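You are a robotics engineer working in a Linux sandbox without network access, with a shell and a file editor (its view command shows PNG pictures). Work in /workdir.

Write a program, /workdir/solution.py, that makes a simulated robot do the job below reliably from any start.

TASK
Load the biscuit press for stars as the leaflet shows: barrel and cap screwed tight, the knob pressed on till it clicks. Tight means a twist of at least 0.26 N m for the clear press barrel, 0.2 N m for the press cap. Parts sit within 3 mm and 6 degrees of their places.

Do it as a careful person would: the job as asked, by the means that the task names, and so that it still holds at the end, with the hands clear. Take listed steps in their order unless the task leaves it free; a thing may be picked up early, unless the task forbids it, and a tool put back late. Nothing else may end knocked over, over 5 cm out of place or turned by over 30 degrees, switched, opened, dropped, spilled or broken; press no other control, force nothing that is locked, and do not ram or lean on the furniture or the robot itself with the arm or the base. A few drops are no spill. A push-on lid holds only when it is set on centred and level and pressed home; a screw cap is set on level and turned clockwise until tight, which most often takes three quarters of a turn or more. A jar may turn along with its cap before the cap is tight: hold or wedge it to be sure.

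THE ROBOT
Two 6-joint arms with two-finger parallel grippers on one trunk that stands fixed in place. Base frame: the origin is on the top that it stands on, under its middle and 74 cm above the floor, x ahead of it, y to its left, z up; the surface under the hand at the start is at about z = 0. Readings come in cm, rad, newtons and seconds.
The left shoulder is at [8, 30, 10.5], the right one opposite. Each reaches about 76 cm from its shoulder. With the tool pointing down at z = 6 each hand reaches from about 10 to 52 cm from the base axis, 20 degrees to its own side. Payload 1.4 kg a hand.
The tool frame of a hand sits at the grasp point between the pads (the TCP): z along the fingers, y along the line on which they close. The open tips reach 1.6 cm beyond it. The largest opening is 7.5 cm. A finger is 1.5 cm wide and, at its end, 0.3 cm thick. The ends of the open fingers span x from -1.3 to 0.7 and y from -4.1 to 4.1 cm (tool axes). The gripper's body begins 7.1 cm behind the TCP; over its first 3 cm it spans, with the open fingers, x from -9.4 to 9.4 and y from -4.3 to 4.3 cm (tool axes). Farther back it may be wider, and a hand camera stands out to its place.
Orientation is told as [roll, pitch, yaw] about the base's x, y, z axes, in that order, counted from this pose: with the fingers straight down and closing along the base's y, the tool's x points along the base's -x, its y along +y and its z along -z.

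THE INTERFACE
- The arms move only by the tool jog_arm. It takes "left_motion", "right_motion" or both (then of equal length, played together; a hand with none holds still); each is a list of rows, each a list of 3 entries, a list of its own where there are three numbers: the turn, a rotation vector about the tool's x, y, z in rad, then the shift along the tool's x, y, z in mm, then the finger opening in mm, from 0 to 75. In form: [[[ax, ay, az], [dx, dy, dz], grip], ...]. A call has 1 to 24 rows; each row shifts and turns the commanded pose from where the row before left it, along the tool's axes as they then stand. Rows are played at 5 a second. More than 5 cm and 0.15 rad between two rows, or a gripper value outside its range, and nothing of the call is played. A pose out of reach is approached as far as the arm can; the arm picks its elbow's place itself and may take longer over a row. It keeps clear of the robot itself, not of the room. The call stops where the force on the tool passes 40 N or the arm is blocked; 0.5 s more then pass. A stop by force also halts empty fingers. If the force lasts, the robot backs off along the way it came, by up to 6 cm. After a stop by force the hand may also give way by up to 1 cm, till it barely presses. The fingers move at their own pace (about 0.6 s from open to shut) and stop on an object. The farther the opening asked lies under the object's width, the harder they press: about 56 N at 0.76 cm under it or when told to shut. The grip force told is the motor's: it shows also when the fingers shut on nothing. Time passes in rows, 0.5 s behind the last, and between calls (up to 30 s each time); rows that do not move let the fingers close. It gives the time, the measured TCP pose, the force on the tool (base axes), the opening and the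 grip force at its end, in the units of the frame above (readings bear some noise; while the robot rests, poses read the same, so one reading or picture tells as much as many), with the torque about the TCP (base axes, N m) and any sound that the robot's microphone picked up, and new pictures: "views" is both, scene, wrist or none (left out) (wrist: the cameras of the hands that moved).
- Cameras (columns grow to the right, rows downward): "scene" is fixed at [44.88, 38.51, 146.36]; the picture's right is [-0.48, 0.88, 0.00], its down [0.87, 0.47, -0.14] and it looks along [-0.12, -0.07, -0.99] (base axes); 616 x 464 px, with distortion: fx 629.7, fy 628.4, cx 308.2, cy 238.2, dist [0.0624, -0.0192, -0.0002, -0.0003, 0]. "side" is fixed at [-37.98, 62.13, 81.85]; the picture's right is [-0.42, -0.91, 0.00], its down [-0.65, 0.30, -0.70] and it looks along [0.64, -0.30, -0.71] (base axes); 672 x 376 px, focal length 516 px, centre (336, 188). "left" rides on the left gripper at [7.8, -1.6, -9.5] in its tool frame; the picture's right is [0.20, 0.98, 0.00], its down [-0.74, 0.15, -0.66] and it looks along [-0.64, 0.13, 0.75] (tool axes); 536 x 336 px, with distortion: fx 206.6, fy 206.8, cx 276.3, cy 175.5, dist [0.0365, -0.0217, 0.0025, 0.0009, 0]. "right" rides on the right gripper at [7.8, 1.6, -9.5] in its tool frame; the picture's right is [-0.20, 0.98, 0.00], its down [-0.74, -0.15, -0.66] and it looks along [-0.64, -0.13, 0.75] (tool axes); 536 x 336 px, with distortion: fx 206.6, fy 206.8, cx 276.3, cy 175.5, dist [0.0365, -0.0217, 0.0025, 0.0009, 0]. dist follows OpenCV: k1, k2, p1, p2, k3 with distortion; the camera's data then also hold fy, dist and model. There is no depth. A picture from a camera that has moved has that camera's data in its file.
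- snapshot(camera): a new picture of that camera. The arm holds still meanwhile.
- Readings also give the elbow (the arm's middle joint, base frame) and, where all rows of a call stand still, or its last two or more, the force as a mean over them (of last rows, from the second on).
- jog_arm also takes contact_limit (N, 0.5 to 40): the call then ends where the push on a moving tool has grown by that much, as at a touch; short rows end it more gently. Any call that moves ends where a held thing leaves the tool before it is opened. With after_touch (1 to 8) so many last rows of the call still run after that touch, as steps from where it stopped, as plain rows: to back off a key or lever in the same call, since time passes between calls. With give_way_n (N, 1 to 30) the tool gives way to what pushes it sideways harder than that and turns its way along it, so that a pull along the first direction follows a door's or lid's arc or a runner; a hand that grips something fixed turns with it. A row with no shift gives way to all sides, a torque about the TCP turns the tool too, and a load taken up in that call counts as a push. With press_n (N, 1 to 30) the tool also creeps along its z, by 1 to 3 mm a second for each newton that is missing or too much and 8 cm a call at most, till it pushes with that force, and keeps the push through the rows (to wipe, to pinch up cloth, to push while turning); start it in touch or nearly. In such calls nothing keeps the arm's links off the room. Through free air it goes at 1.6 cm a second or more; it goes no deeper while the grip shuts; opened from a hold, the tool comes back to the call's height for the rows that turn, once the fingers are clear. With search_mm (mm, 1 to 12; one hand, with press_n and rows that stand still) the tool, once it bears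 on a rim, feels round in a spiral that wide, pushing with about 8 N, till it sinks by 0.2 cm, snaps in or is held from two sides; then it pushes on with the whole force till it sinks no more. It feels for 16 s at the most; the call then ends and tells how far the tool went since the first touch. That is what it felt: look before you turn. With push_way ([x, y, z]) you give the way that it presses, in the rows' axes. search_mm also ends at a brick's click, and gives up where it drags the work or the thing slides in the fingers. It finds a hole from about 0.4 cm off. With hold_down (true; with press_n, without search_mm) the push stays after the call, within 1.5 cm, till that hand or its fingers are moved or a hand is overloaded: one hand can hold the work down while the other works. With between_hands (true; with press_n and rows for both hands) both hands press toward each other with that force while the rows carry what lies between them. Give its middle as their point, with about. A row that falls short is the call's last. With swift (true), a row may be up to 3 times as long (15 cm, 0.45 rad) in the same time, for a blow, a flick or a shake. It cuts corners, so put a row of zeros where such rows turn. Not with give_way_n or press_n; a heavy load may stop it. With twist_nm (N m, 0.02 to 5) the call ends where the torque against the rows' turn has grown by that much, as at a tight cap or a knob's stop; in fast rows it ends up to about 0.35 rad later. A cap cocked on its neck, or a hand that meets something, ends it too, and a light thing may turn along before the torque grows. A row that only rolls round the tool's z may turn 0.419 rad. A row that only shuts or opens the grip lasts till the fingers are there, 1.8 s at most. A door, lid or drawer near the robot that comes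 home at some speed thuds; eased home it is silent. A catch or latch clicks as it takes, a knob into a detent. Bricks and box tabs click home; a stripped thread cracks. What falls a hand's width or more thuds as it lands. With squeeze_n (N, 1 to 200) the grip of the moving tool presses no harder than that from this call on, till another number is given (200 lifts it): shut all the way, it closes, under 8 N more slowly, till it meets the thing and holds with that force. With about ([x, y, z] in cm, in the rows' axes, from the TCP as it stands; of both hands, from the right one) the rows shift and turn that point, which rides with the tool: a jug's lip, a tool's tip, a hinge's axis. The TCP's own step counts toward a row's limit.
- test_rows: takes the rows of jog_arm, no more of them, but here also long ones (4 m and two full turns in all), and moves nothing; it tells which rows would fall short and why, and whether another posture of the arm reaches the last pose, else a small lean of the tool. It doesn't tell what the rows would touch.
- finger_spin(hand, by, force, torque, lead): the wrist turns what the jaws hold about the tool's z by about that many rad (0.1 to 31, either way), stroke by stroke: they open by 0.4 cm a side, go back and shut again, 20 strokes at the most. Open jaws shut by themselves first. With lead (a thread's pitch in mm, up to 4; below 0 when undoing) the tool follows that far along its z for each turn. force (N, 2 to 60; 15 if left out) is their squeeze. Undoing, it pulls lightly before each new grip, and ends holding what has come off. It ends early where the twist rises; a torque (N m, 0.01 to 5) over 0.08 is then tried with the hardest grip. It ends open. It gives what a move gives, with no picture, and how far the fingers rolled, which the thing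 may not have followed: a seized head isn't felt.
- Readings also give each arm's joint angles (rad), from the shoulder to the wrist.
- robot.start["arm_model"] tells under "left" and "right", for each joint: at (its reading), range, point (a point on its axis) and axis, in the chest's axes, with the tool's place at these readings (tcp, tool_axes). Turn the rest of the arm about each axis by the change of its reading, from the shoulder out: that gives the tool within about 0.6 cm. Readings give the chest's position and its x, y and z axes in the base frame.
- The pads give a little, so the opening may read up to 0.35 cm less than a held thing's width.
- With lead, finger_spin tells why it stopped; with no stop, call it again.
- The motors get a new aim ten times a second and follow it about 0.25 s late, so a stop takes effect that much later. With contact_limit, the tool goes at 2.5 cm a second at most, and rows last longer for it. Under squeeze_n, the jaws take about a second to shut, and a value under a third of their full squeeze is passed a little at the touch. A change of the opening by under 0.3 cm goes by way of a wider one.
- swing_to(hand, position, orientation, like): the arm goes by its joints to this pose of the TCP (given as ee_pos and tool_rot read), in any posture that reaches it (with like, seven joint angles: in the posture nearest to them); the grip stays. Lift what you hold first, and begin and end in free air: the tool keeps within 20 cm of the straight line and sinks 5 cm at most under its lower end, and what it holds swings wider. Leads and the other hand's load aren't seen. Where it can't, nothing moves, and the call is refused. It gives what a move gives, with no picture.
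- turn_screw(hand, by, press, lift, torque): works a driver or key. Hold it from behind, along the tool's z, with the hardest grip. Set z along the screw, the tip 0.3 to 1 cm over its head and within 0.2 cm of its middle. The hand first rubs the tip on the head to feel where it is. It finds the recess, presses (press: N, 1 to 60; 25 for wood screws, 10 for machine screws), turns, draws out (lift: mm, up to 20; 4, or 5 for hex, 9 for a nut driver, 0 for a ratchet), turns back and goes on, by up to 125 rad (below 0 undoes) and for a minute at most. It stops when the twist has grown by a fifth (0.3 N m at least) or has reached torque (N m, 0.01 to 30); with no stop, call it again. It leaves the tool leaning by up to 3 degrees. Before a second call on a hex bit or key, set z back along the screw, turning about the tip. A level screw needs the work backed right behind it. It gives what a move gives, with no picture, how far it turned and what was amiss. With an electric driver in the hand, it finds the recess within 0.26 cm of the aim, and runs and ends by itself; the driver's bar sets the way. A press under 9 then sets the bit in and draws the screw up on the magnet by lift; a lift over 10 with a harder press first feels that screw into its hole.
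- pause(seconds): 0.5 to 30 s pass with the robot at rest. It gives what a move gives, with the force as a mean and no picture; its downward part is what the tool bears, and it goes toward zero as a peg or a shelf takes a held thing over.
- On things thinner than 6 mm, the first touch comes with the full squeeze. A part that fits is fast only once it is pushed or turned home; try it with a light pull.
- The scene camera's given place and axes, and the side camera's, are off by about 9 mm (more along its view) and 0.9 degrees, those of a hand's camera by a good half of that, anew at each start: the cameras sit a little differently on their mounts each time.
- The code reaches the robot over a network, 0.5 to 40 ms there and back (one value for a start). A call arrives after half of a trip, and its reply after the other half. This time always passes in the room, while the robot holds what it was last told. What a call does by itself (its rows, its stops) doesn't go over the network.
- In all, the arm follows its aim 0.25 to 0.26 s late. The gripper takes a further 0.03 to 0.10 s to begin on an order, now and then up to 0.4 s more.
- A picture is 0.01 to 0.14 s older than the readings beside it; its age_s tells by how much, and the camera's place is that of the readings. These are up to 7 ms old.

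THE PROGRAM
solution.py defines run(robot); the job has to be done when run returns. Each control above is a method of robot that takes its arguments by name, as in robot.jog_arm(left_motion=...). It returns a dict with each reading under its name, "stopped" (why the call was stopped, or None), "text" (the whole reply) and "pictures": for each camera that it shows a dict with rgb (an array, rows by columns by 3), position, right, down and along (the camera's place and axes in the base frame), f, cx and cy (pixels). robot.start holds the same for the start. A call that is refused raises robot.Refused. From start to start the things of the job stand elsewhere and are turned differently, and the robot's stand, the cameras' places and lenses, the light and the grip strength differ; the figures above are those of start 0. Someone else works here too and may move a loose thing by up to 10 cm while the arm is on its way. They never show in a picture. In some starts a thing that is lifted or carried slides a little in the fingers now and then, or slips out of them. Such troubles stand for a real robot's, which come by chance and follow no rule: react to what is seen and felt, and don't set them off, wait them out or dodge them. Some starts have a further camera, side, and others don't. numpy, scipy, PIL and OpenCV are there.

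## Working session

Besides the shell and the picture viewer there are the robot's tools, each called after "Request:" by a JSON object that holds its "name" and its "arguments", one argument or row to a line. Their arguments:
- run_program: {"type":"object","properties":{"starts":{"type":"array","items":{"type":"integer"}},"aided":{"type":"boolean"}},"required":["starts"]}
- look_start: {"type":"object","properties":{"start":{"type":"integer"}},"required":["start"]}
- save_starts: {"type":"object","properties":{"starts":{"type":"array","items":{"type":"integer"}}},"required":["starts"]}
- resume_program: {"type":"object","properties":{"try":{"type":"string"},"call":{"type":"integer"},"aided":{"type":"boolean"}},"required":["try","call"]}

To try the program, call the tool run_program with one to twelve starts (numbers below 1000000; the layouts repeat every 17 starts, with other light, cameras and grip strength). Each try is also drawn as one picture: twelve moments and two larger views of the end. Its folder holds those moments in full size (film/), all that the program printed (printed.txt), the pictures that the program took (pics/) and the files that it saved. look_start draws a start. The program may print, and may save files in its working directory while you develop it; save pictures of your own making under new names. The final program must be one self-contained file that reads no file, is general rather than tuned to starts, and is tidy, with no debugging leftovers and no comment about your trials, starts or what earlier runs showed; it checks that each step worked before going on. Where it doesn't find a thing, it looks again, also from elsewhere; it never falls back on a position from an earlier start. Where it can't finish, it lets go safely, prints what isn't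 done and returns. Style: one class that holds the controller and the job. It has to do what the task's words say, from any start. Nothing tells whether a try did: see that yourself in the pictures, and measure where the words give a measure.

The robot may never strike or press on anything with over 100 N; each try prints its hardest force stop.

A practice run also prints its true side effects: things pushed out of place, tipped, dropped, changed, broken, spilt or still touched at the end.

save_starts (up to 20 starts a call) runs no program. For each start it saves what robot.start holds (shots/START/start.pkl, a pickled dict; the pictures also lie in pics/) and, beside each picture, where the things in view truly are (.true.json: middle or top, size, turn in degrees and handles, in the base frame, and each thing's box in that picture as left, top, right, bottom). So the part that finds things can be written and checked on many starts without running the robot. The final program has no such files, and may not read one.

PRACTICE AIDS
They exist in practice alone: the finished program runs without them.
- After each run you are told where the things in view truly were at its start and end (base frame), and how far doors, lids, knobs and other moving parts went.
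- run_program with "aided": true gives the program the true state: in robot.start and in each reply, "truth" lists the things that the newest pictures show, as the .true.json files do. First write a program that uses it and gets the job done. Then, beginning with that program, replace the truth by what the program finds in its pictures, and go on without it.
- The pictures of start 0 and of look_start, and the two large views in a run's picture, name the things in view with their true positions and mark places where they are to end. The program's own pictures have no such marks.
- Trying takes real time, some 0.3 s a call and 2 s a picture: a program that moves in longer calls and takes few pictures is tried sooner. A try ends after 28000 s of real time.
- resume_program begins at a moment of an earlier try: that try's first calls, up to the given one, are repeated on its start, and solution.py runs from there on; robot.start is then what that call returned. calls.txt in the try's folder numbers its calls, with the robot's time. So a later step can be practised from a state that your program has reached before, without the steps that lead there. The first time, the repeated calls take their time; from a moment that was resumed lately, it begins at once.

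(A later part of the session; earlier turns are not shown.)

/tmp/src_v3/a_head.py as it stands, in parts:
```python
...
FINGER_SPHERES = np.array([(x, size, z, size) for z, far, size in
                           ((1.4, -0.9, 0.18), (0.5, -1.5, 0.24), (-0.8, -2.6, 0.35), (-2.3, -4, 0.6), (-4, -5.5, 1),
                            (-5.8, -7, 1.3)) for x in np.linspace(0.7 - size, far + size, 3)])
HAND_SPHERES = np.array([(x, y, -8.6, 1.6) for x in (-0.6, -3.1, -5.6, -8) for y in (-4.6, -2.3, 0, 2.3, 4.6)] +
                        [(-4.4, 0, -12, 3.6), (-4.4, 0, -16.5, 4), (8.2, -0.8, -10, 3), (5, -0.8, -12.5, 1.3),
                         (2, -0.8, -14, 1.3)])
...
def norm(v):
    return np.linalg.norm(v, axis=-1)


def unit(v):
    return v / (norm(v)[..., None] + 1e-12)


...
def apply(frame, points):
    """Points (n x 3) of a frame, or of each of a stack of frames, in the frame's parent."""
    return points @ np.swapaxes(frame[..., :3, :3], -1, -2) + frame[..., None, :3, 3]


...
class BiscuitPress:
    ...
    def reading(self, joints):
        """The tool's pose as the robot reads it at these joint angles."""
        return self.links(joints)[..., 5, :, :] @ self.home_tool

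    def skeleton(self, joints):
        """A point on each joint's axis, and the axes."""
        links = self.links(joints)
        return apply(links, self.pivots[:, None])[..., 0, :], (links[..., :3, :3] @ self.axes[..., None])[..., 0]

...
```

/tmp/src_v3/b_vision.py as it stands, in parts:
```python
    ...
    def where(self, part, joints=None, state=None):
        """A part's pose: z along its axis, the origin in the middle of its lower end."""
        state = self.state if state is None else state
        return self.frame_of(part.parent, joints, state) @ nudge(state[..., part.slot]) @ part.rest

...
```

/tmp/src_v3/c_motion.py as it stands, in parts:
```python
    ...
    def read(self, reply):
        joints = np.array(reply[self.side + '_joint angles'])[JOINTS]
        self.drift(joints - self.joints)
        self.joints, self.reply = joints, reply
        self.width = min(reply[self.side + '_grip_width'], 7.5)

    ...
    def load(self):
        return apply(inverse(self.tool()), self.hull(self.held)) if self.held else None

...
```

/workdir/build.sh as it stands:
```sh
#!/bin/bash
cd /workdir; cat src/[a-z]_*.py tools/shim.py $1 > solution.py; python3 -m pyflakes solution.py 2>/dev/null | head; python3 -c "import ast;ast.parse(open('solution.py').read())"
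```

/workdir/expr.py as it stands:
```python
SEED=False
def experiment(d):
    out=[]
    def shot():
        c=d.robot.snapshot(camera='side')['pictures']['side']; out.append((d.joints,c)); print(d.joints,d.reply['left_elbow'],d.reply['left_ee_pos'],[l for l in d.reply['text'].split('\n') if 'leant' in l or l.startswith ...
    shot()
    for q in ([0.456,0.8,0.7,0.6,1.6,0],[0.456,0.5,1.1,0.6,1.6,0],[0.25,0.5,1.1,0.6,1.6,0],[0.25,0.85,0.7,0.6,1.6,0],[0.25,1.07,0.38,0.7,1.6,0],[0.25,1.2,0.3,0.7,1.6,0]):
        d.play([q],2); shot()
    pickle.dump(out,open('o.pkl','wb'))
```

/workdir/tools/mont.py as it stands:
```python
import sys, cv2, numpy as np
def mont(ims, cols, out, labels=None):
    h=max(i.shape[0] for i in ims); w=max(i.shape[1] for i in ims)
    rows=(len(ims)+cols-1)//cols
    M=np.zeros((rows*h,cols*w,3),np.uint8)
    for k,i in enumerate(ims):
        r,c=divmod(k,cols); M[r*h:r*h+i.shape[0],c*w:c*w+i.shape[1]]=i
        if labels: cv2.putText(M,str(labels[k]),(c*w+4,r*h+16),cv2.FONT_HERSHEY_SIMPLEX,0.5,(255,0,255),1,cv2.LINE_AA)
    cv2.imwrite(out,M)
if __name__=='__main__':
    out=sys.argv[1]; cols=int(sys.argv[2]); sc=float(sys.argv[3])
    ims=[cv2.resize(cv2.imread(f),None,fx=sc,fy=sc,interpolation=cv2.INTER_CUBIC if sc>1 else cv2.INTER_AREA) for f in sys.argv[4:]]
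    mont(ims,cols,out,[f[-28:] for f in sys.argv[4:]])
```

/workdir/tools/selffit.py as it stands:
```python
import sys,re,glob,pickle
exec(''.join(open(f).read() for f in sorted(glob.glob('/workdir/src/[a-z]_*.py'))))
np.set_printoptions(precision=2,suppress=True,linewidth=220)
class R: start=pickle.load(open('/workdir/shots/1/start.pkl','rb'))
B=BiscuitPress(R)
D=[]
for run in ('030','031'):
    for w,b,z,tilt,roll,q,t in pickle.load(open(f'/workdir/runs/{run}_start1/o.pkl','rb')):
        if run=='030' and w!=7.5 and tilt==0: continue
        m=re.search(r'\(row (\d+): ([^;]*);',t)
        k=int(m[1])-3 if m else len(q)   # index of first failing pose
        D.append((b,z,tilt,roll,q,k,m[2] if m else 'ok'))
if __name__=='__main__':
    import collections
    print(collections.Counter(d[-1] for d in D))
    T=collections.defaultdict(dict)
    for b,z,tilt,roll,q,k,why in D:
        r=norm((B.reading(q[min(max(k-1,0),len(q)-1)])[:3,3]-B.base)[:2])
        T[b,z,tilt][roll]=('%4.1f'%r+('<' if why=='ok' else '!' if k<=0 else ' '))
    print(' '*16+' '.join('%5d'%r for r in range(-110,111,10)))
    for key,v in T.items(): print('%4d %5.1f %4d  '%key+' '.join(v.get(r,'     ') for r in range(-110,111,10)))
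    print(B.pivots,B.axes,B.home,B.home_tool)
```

```bash
cd /workdir; cat > tools/selffit2.py <<'E'
exec(open('/workdir/tools/selffit.py').read().split("if __name__")[0])
from scipy.optimize import least_squares
Q=[];L=[];K=[]
for b,z,tilt,roll,q,k,why in D:
    if k<=0: continue
    if why=='ok': Q.append(q[-1]); L.append(1); K.append((b,z,tilt,roll)); continue
    Q.append((q[k-1]+q[k])/2); L.append(0); K.append((b,z,tilt,roll))
Q=np.array(Q);L=np.array(L)
T=B.reading(Q); S=B.skeleton(Q)[0]
finger=FINGER_SPHERES+[0,3.75,0,0]; F=np.vstack([finger,finger*[1,-1,1,1]])
def gaps(p,detail=False):
    hand=np.vstack([F,HAND_SPHERES[:20],p[5:9]]); c=apply(T,hand[:,:3])
    sh,el=S[:,None,1],S[:,None,2]; up=unit(el-sh); own=c-sh
    al=np.clip((own*up).sum(-1),0,26)[...,None]
    loc=c-B.base
    g=np.array([norm(own-al*up)-p[0], norm(np.maximum(np.abs(loc)-p[1:4],0))-p[4]])-hand[:,3]
    if detail: return g
    return g.min((0,2))
def res(p):
    g=gaps(p); return np.r_[np.where(L==0,g,np.minimum(g,0)),0.05*(p-p0)]
p0=np.array([5.2,3.6,10,2,2,8.7,-2,-14.6,1.7])
r=least_squares(res,p0,loss='soft_l1',f_scale=.3); p=r.x; print(p); g=gaps(p)
print(np.percentile(g[L==0],[0,5,25,50,75,95,100]),g[L==1].min())
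G=gaps(p,True)
import collections
Tb=collections.defaultdict(dict)
for i,k in enumerate(K):
    o,s=np.unravel_index(G[:,i].argmin(),G[:,i].shape)
    Tb[k[:3]][k[3]]='%4.1f%s%s'%(g[i],'up'[o],'f' if s<len(F) else 'h' if s<len(F)+20 else 'C') if L[i]==0 or g[i]<0 else '   .  '
for key,v in Tb.items():
    if key[1]<7: print('%4d %4.1f %3d '%key+' '.join(v.get(r,'      ') for r in range(-110,71,10)))
E
python3 tools/selffit2.py
```

```text
[  5.22   0.43   7.58   4.11   4.4    8.52  -1.96 -14.66   1.86]
[-1.63 -0.57 -0.17  0.03  0.2   0.48  0.84] -1.0948999011550051
   0  1.8   0  0.0uh  0.2uh -0.1uh  0.1uh  0.1uh -0.3uh -0.4uh -1.1uh  0.5uC -0.1uC  0.1uC  0.2uC -0.3uC -0.1uC -0.1uC -0.2uC  0.4uC -0.3uh  0.1uh
   0  4.5   0 -0.1uf  0.0uf -0.2uf  0.0uf  0.0uf  0.2uf  0.1uf -0.2uf    .   -0.2uC -0.0uC  0.2uC  0.1uC -0.1uC  0.4uC  0.4uC  0.1uf  0.2uf  0.5uf
 -45  1.8   0  0.0uh  0.2uh -0.1uh  0.1uh  0.1uh  0.2uh -0.4uh -1.1uh  0.5uC -0.1uC  0.1uC  0.2uC -0.3uC -0.1uC -0.1uC -0.2uC  0.3pf  0.1pf -0.5pf
 -45  4.5   0 -0.1uf  0.0uf -0.2uf  0.0uf  0.0uf  0.2uf  0.1uf -0.2uf    .   -0.2uC -0.0uC  0.2uC  0.1uC -0.1uC  0.4uC  0.4uC -0.0pf -0.0pf  0.2pf
 -90  1.8   0 -0.4pf -0.4pf -0.2pf -0.0pf -0.1pf  0.1pf -0.2pf -0.3pf -0.3pf                                                                      
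 -90  4.5   0 -0.1pf -0.2pf -0.0pf -0.0pf  0.1pf -0.0pf -0.4pf -0.6pf -0.3pf -0.4pf                      -0.1uC  0.4uC -0.6pf                     
 -45  1.8  -4  0.1uh  0.3uh  0.0uh  0.2uh  0.2uh  0.3uh -0.3uh -0.6uh    .   -0.1uC  0.1uC  0.1uC  0.0uC -0.2uC  0.3uC  0.1pf  0.2pf -0.0pf -0.2pf
 -45  1.8  10 -0.2uh -0.1uh -0.9uh -0.7uh -0.7uh -0.6uh -0.8uh -0.4uh  0.4uC -0.1uC  0.1uC -0.1uC -0.6uC -0.4uC -0.5uC -0.3uC  0.3pf -0.0pf -0.1pf
 -45  3.0   0  0.2uf  0.1uf  0.4uf  0.6uf  0.3uh  0.2uh  0.2uh -0.3uh -0.1uh -0.0uC -0.1uC  0.4uC -0.1uC  0.1uC  0.3uC  0.1uC  0.2pf  0.1pf -0.1pf
 -45  3.0  12 -0.0uh -0.1uh -0.6uh -0.4uh  0.0uh -0.1uh -0.1uh -0.6uh  0.6uC -0.1uC  0.4uC -0.1uC  0.1uC -0.4uC -0.2uC  0.0uC  0.5pf  0.3pf  0.2pf
 -45  3.0  24 -0.2uh -0.5uh -1.6uh -1.5uh -1.2uh -1.4uh -1.4uh  0.0uh  0.1uC -0.4uC -1.0uC -0.9uC -1.4uC -1.2uC -1.0uC -1.2uC -0.4uC  0.1pf  0.0pf
 -45  6.0   0  0.1uf  0.0uf  0.3uf  0.5uf  0.3uf  0.2uf  0.4uf -0.1uf  0.2uf -0.0uC  0.0uC  0.3uC  0.3uC  0.1uC  0.4uC  0.3pf  0.3pf  0.3pf  0.2pf
 -45  6.0  12  0.4uf  0.3uf -0.1uf  0.1uf  0.5uf  0.5uf  0.6uf  0.2uf  0.4uC -0.4uC  0.1uC  0.5uC  0.0uC  0.2uC  0.4uC  0.2uC  0.3pf  0.5uf  0.5uf
 -45  6.0  24 -0.5uh -0.6uh -0.3uh -0.1uh  0.3uh  0.2uh -0.4uh -0.2uh -0.5uC -0.0uC  0.3uC  0.4uC -0.1uC -0.5uC -0.3uC -0.4uC -0.2uC  0.2uh -0.4uh
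 -70  2.0   0 -0.2pf -0.1pf  0.2pf  0.1pf  0.2pf -0.0pf -0.3pf -0.4uh  0.8uC  0.1uC  0.1uC  0.1uC  0.3uC -0.1uC  0.1uC  0.1pf  0.2pf  0.3pf -0.1pf
 -70  5.0   0  0.2pf  0.2pf  0.3pf -0.1pf -0.2pf -0.0pf -0.0pf -0.1pf -0.2pf -0.1uC  0.1uC  0.4uC  0.5uC  0.2uC  0.5uC  0.3pf -0.1pf  0.3pf  0.2pf
 -85  2.0   0                0.0pf  0.3pf  0.1pf  0.0pf  0.1pf -0.3pf -0.2pf                                                                      
 -85  5.0   0  0.1pf  0.3pf  0.4pf  0.4pf -0.1pf -0.4pf -0.4pf -0.3pf -0.2pf -0.4pf  0.1uC                                            0.1pf       
  20  2.0   0  0.1uh  0.0uh  0.3uh  0.5uh  0.2uh  0.1uh  0.1uh  0.3uh  0.8uC  0.1uC  0.1uC  0.1uC  0.3uC -0.1uC  0.1uC -0.2uC  0.4uC  0.1uh  0.2uh
  20  5.0   0  0.0uf -0.1uf  0.2uf  0.4uf  0.1uf  0.1uf  0.3uf -0.1uf  0.2pf -0.1uC  0.1uC  0.4uC  0.5uC  0.2uC  0.5uC  0.3uC  0.3uf  0.8uf  0.1uf
 -85  2.0  12 -0.5pf -0.0pf  0.1pf  0.4pf  0.4pf  0.5pf  0.1pf -0.1pf  0.2pf -0.0uC                                                               
 -85  2.0  22 -0.2pf  0.4pf  0.4pf  0.1pf  0.0pf  0.2pf  0.0pf -0.1pf  0.1uC -0.4uC -0.9uC                             -1.6uC  0.4uC  0.3pf       
```

```bash
cd /workdir; cat runs/027_start0/dev.txt | cut -c1-260 | tail -40; cat runs/027_start0/printed.txt; cat tools/q.py tools/see.py res.sh
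```

```text
[16] find ribbon disc 0.75 [47.71 11.88  1.99] [47.1, 12.3, 2.0]
[16] find ring 0.61 [48.74 34.3   1.96] [48.4, 34.5, 2.0]
[16] find star disc 0.65 [47.92 19.42  2.  ] [47.5, 19.7, 2.0]
[16] find foot 0.64 [26.69 36.25  1.58] [26.4, 36.1, 1.6]
[16] find cap 0.73 [38.03 39.52  1.37] [37.8, 39.5, 1.4]
[16] find dough 0.72 [34.76 15.52  4.51] [34.8, 15.5, 4.5]
[16] find knob 0.67 [20.57 12.75  1.7 ] [20.7, 12.6, 1.7]
[16] find barrel 0.36 [-6.21 13.21  2.52] [-5.9, 12.7, 2.5]
[16] find sleeve 0.65 [10.26 14.45  1.09] [10.4, 14.2, 1.1]
[16] find plunger 0.55 [27.73 16.48  4.93] [27.8, 16.4, 5.0]
[16] find barrel 0.36 [-6.33 13.34  2.52] [-5.9, 12.7, 2.5]
[20] find barrel 0.38 [-5.08 14.3   2.52] [-5.9, 12.7, 2.5]
== foot after call 25 t=65.7
[32] picked F=[-0 1 -1] w=5.87 | foot [26.5 36.1 4.1] t0 d[0.16 0.36 0.01] t0.4 ev0.56
[36] put F=[-0 -1 4] w=5.87
== star disc after call 38 t=98.4
[51] picked F=[-0 -0 1] w=4.82 | star [47.6 19.7 4.1] t0 d[0.15 -0.09 0.02] t1.6 ev0.70 | foot [27.8 31.2 1.6] t0 d[-0.01 0.27 -0.00] t0.0
[53] aside F=[0 -0 -0] w=4.82 | star [30.7 31.4 6.1] t1 d[0.06 0.25 -0.06] t0.4 ev0.84 | foot [27.8 31.2 1.6] t0 d[0.01 0.26 -0.00] t0.0 ev0.69
[59] lined F=[1 1 0] w=4.82 | star [27.9 31.1 4.3] t2 d[0.05 0.32 0.00] t1.6 ev0.94 | foot [27.8 31.2 1.6] t0 d[0.01 0.25 0.00] t0.0 ev0.69
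[63] left F=[-0 -0 -1] w=6.43 | star [27.7 31.2 1.8] t0 d[0.14 0.22 -0.05] t0.1 ev0.84 | foot [27.8 31.2 1.6] t0 d[0.01 0.24 -0.00] t0.0 ev0.74
== ring after call 63 t=125.2
[77] JUMP clover disc 0.07 0.69 F=[-1 -0 -1] w=4.87 | ring [47.2 34.6 4.5] t2 d[0.06 0.12 0.08] t0.3 ev0.88 | foot [27.8 31.2 1.6] t0 d[0.00 0.23 -0.00] t0.0
[77] picked F=[-1 -0 -1] w=4.87 | ring [47.2 34.6 4.5] t2 d[0.17 0.08 0.07] t1.8 ev0.85 | foot [27.8 31.2 1.6] t0 d[-0.00 0.23 -0.00] t0.0
[79] aside F=[1 0 1] w=4.87 | ring [30.4 31.1 5.9] t1 d[-0.04 0.24 0.04] t0.2 ev0.90 | foot [27.8 31.2 1.6] t0 d[-0.03 0.23 -0.00] t0.0 ev0.76
[86] lined F=[1 0 0] w=4.87 | ring [27.9 31.1 4.3] t2 d[-0.04 0.30 0.05] t2.2 ev0.84 | foot [27.8 31.2 1.6] t0 d[-0.03 0.23 -0.00] t0.0 ev0.67
[90] left F=[-0 -1 -0] w=6.49 | ring [27.8 31.2 2.2] t0 d[0.01 0.27 0.06] t0.6 ev0.73 | foot [27.8 31.2 1.6] t0 d[-0.02 0.22 -0.00] t0.0 ev0.73
== barrel after call 90 t=153.4
[101] picked F=[-0 -0 -2] w=4.87 | barr [-5.8 12.8 4.8] t90 d[-0.16 0.48 0.27] t91.5 ev0.34 | foot [27.8 31.2 1.6] t0 d[-0.02 0.22 -0.00] t0.0
[101] FAILED no room to set the barrel down F=[-0 -0 -2] w=4.87 | barr [-5.8 12.8 4.8] t90 d[-0.16 0.48 0.27] t91.5 ev0.34 | foot [27.8 31.2 1.6] t0 d[-0.02 0.22 -0.00] t0.0
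[102] find foot 0.00  [27.8, 31.2, 1.6]
[107] find foot 0.67 [27.79 31.45  1.6 ] [27.8, 31.2, 1.6]
[107] FAILED no room to set the barrel down F=[-2 0 -1] w=4.88 | barr [40.0 27.0 17.3] t78 d[0.03 0.31 0.36] t104.5 ev0.32 | foot [27.8 31.2 1.6] t0 d[-0.01 0.25 -0.00] t0.0 ev0.67
[108] find foot 0.60 [27.87 31.43  1.6 ] [27.8, 31.2, 1.6]
[108] FAILED no room to set the barrel down F=[-0 -0 -1] w=4.88 | barr [39.9 27.1 17.6] t78 d[-0.02 0.18 0.27] t103.8 ev0.41 | foot [27.8 31.2 1.6] t0 d[0.07 0.23 -0.00] t0.0 ev0.69
[109] find foot 0.63 [27.83 31.46  1.6 ] [27.8, 31.2, 1.6]
[109] FAILED no room to set the barrel down F=[-1 -1 -1] w=4.88 | barr [39.7 27.1 17.8] t79 d[-0.01 0.27 0.24] t103.2 ev0.40 | foot [27.8 31.2 1.6] t0 d[0.03 0.26 -0.00] t0.0 ev0.70
[110] find foot 0.61 [27.87 31.41  1.6 ] [27.8, 31.2, 1.6]
[110] FAILED no room to set the barrel down F=[-1 -1 -1] w=4.88 | barr [39.6 27.3 18.1] t79 d[0.00 0.14 0.19] t102.8 ev0.39 | foot [27.8 31.2 1.6] t0 d[0.07 0.21 -0.00] t0.0 ev0.69
[111] find foot 0.62 [27.86 31.37  1.6 ] [27.8, 31.2, 1.6]
[111] FAILED no room to set the barrel down F=[-2 0 -3] w=4.88 | barr [39.5 27.3 18.4] t79 d[-0.01 0.13 0.18] t102.5 ev0.38 | foot [27.8 31.2 1.6] t0 d[0.06 0.17 -0.00] t0.0 ev0.69
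Stopped because no room to set the barrel down. Not done: barrel, dough, plunger, cap, sleeve, knob.
Could not stand back because no room to set the barrel down.
# q.py RUN a b : joints and poses of calls a..b
import sys; sys.path.insert(0,'/workdir/tools')
from see import *
np.set_printoptions(precision=2,suppress=True,linewidth=220)
L,B=load(sys.argv[1])
for i in range(int(sys.argv[2]),min(len(L),int(sys.argv[3])+1)):
    o=L[i]
    if o['call']!='jog_arm': print(i,o['call']); continue
    side='left' if 'left_motion' in o['kw'] else 'right'; A=B if side=='left' else B.other
    if 'snap' in o and o['snap']['side'] in o['pictures']: restore(B,o)
    q=np.array(o[side+'_joint angles'])[JOINTS]; T=A.tool(q)
    ex=[l[:110] for l in o['text'].split('\n') if not l.startswith(('left','right','chest','time_s','pictures','truth','stops so far','hardest press'))]
    print(i,side[0],q,T[:3,3].round(1),'t%.0f'%(np.arccos(-T[2,2])/DEG),'w',o[side+'_grip_width'],'n',len(o['kw'][side+'_motion']),'F',np.round(o[side+'_ft_force']),'P' if o.get('pictures') else '',ex or '')
# see.py RUN scale cols calls|all [x0,y0,x1,y1] [raw]: wrist pictures with the filter's overlay
import sys,pickle,glob; sys.path.insert(0,'/workdir/tools')
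exec(''.join(open(f).read() for f in sorted(glob.glob('/workdir/src/[a-z]_*.py'))))
from mont import mont
def load(run):
    L=pickle.load(open(run+'/log.pkl','rb'))
    st=L[0] if 'arm_model' in L[0] and len(L[0].get('pictures') or {})>=3 else pickle.load(open('/workdir/shots/1/start.pkl','rb'))
    return L,BiscuitPress(Record(start=st))
def restore(B,o):
    s=o['snap']; B=B if s['side']=='left' else B.other; B.state=s['state'].copy(); B.joints=s['joints']; B.width=s['width']
    for p in B.parts.values(): p.rest,p.parent=s['parts'].get(p.name,(None,None))
    B.held=next((p for p in B.known() if p.parent=='hand'),None)
    v=B.develop(o['pictures'][s['side']]); v.matched=s['matched']; return B,v,o['pictures'][s['side']]['rgb']
def overlay(B,v,rgb,k,box,raw=False):
    x0,y0,x1,y1=box; im=cv2.resize(rgb[y0:y1,x0:x1,::-1],None,fx=k,fy=k,interpolation=cv2.INTER_CUBIC)
    if not raw:
      for n,s in [(p.name,B.predict(v,B.state,p.name)) for p in B.known()]:
        for u in B.project(s.points)-[x0,y0]: cv2.circle(im,tuple(np.round(((u+.5)*k-.5)*16).astype(int)),9,(0,200,0) if n in v.matched else (255,0,255),-1,cv2.LINE_AA,4)
    return im
if __name__=='__main__':
    L,B=load(sys.argv[1]); k=float(sys.argv[2]); ok=[i for i,o in enumerate(L) if 'snap' in o and o['snap']['side'] in (o.get('pictures') or {})]
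    a=sys.argv[4]; idx=ok if a=='all' else [i for i in ok if int(a.split('-')[0])<=i<=int(a.split('-')[1])] if '-' in a else [min(ok,key=lambda i:abs(i-int(x))) for x in a.split(',')]
    box=list(map(int,sys.argv[5].split(','))) if len(sys.argv)>5 else (0,0,536,336)
    mont([overlay(*restore(B,L[i]),k,box,len(sys.argv)>6) for i in idx],int(sys.argv[3]),'/workdir/out/m.png',idx)
#!/bin/bash
# res.sh RUN STEP : go on from the checkpoint before a step
cat > /workdir/expr.py <<EOT
SEED=${3:-True}
def experiment(d):
    d.restore('/workdir/runs/$1/ck_${2// /_}.pkl'); d.seeded=set(NAMES.values())|{'leaflet','disc rest'}; d.watch=['foot']; d.look()
    steps=d.steps(); steps=steps[[n for n,_ in steps].index('$2'):]
    for name,step in steps:
        if name in('cap','sleeve','knob'): d.watch=['foot','plunger']
        d.checkpoint(name); step(d.parts[name])
EOT
cd /workdir; ./build.sh expr.py; grep "== $2 after" runs/$1/dev.txt
```

```bash
cd /workdir; python3 tools/q.py runs/027_start0 90 107; python3 tools/see.py runs/027_start0 1 3 90-107
```

```text
90 l [-0.04 -0.07  2.07  1.12  1.58 -0.06] [27.  31.5  7.9] t3 w 6.49 n 4 F [-0. -1. -0.] P 
91 test_rows
92 l [ 2.19 -0.45  1.88  1.5   1.66 -0.26] [-1.4 17.1 18.6] t12 w 7.46 n 24 F [-0.  0.  0.]  
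93 l [ 2.19 -0.13  2.12  1.33  1.62 -0.27] [-1.6 17.4  8.6] t11 w 7.46 n 5 F [ 0.  1. -0.] P 
94 l [ 2.2  -0.07  2.12  1.26  1.63 -0.27] [-2.5 16.3  7.3] t11 w 7.46 n 4 F [ 0.  0. -1.] P 
95 l [ 2.2  -0.06  2.12  1.25  1.63 -0.26] [-2.6 16.3  7.1] t11 w 7.46 n 1 F [ 0. -1. -0.]  
96 l [ 2.2  -0.07  2.12  1.25  1.63 -0.26] [-2.7 16.1  7.2] t10 w 7.46 n 1 F [-1.  0. -0.]  
97 l [ 2.21 -0.    2.23  1.09  1.63 -0.26] [-2.6 16.4  3.1] t11 w 7.46 n 6 F [ 0. -0.  0.] P 
98 l [ 2.2  -0.01  2.23  1.08  1.63 -0.26] [-2.6 16.1  3.1] t11 w 7.46 n 1 F [-0. -1. -0.]  
99 l [ 2.2  -0.02  2.23  1.08  1.63 -0.26] [-2.6 16.1  3.2] t10 w 7.46 n 1 F [-1.  0. -1.]  
100 l [ 2.21 -0.02  2.23  1.08  1.63 -0.26] [-2.5 16.1  3.2] t10 w 4.87 n 1 F [ 1. -1.  1.]  
101 l [ 2.2  -0.06  2.17  1.18  1.64 -0.27] [-2.5 16.2  5.5] t10 w 4.87 n 3 F [-0. -0. -2.] P 
102 l [ 2.2  -0.29  1.88  1.49  1.65 -0.27] [-2.4 16.2 16.4] t4 w 4.88 n 9 F [ 0.  0. -1.] P 
103 test_rows
104 l [ 0.33 -0.37  1.48  1.52  1.53  0.41] [23.7 21.3 28.6] t30 w 4.88 n 24 F [-1. -0. -0.]  
105 l [ 0.35 -0.57  2.1   1.11  1.54  0.42] [23.7 21.1 17. ] t30 w 4.88 n 5 F [-0. -0. -1.] P 
106 test_rows
107 l [0.09 0.19 1.44 1.42 1.59 0.93] [37.  23.7 17.2] t7 w 4.88 n 8 F [-2.  0. -1.] P 
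```

View /workdir/out/m.png

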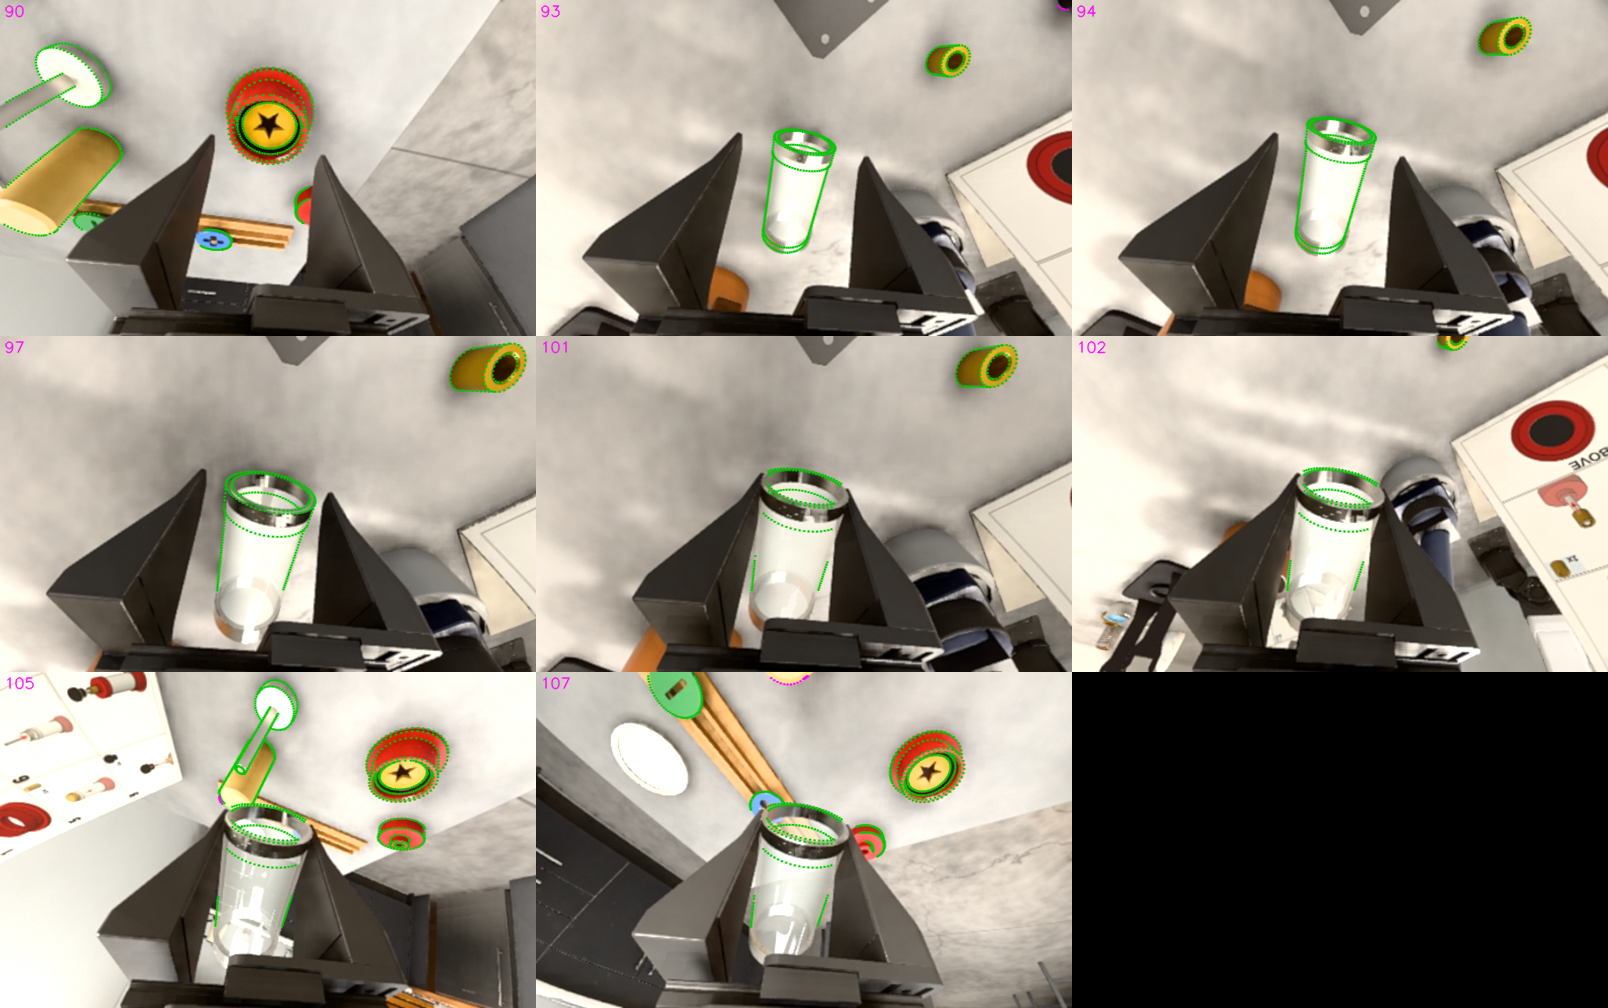

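```bash
cd /workdir; python3 - <<'E'
import json,glob
for s in (0,17,34,51,68):
    T={}
    for f in glob.glob(f'shots/{s}/pics/*.true.json'):
        for t in json.load(open(f))['things']: T[t['name']]=t
    t=T.get('clear press barrel'); print(s,{k:v for k,v in t.items() if k in('centre','tilt','yaw','foot_top_z')} if t else None, T['press foot']['centre'],T['brass stop sleeve']['centre'])
for s in (1,18,35,3,20,1000,14):
    T={}
    for f in glob.glob(f'shots/{s}/pics/*.true.json'):
        for t in json.load(open(f))['things']: T[t['name']]=t
    print(s,s%17,T['press foot']['centre'],T['palm knob']['centre'],T['press cap']['centre'],T['leaflet']['centre'])
E
./par.sh tools/fake.py 0; cat par.sh
```

```text
0 {'centre': [-5.9, 12.7, 2.5], 'yaw': 130.0, 'tilt': 90, 'foot_top_z': [-0.6, 5.6]} [26.4, 36.1, 1.6] [10.4, 14.2, 1.1]
17 {'centre': [-5.9, 12.7, 2.5], 'yaw': 130.0, 'tilt': 90, 'foot_top_z': [-0.6, 5.6]} [26.4, 36.1, 1.6] [10.4, 14.2, 1.1]
34 {'centre': [-5.9, 12.7, 2.5], 'yaw': 130.0, 'tilt': 90, 'foot_top_z': [-0.6, 5.6]} [26.4, 36.1, 1.6] [10.4, 14.2, 1.1]
51 {'centre': [-5.9, 12.7, 2.5], 'yaw': 130.0, 'tilt': 90, 'foot_top_z': [-0.6, 5.6]} [26.4, 36.1, 1.6] [10.4, 14.2, 1.1]
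68 {'centre': [-5.9, 12.7, 2.5], 'yaw': 130.0, 'tilt': 90, 'foot_top_z': [-0.6, 5.6]} [26.4, 36.1, 1.6] [10.4, 14.2, 1.1]
1 1 [36.0, 27.3, 1.6] [12.4, 18.6, 1.7] [33.5, 8.9, 1.4] [39.8, -13.1, 13.3]
18 1 [36.0, 27.3, 1.6] [12.4, 18.6, 1.7] [33.5, 8.9, 1.4] [39.8, -13.1, 13.3]
35 1 [36.0, 27.3, 1.6] [12.4, 18.6, 1.7] [33.5, 8.9, 1.4] [39.8, -13.1, 13.3]
3 3 [30.0, 12.9, 1.6] [21.6, 28.2, 1.7] [7.6, 16.1, 1.4] [44.6, -9.7, 13.3]
20 3 [30.0, 12.9, 1.6] [21.6, 28.2, 1.7] [7.6, 16.1, 1.4] [44.6, -9.7, 13.3]
1000 14 [24.5, 33.4, 1.6] [14.2, 22.1, 1.7] [37.0, 25.0, 1.4] [32.9, -10.2, 13.3]
14 14 [24.5, 33.4, 1.6] [14.2, 22.1, 1.7] [37.0, 25.0, 1.4] [32.9, -10.2, 13.3]
The press is loaded for stars.
0 305 121 454 11 [31.36 17.88] q3 0.88 fo10 st0 ri0 ba55 ba16 do26 pl22 ca24 sl24 kn26
#!/bin/bash
# par.sh script args... : two at a time
s=$1; shift; printf '%s\n' "$@" | OMP_NUM_THREADS=1 OPENBLAS_NUM_THREADS=1 xargs -P2 -n1 python3 $s 2>&1
```

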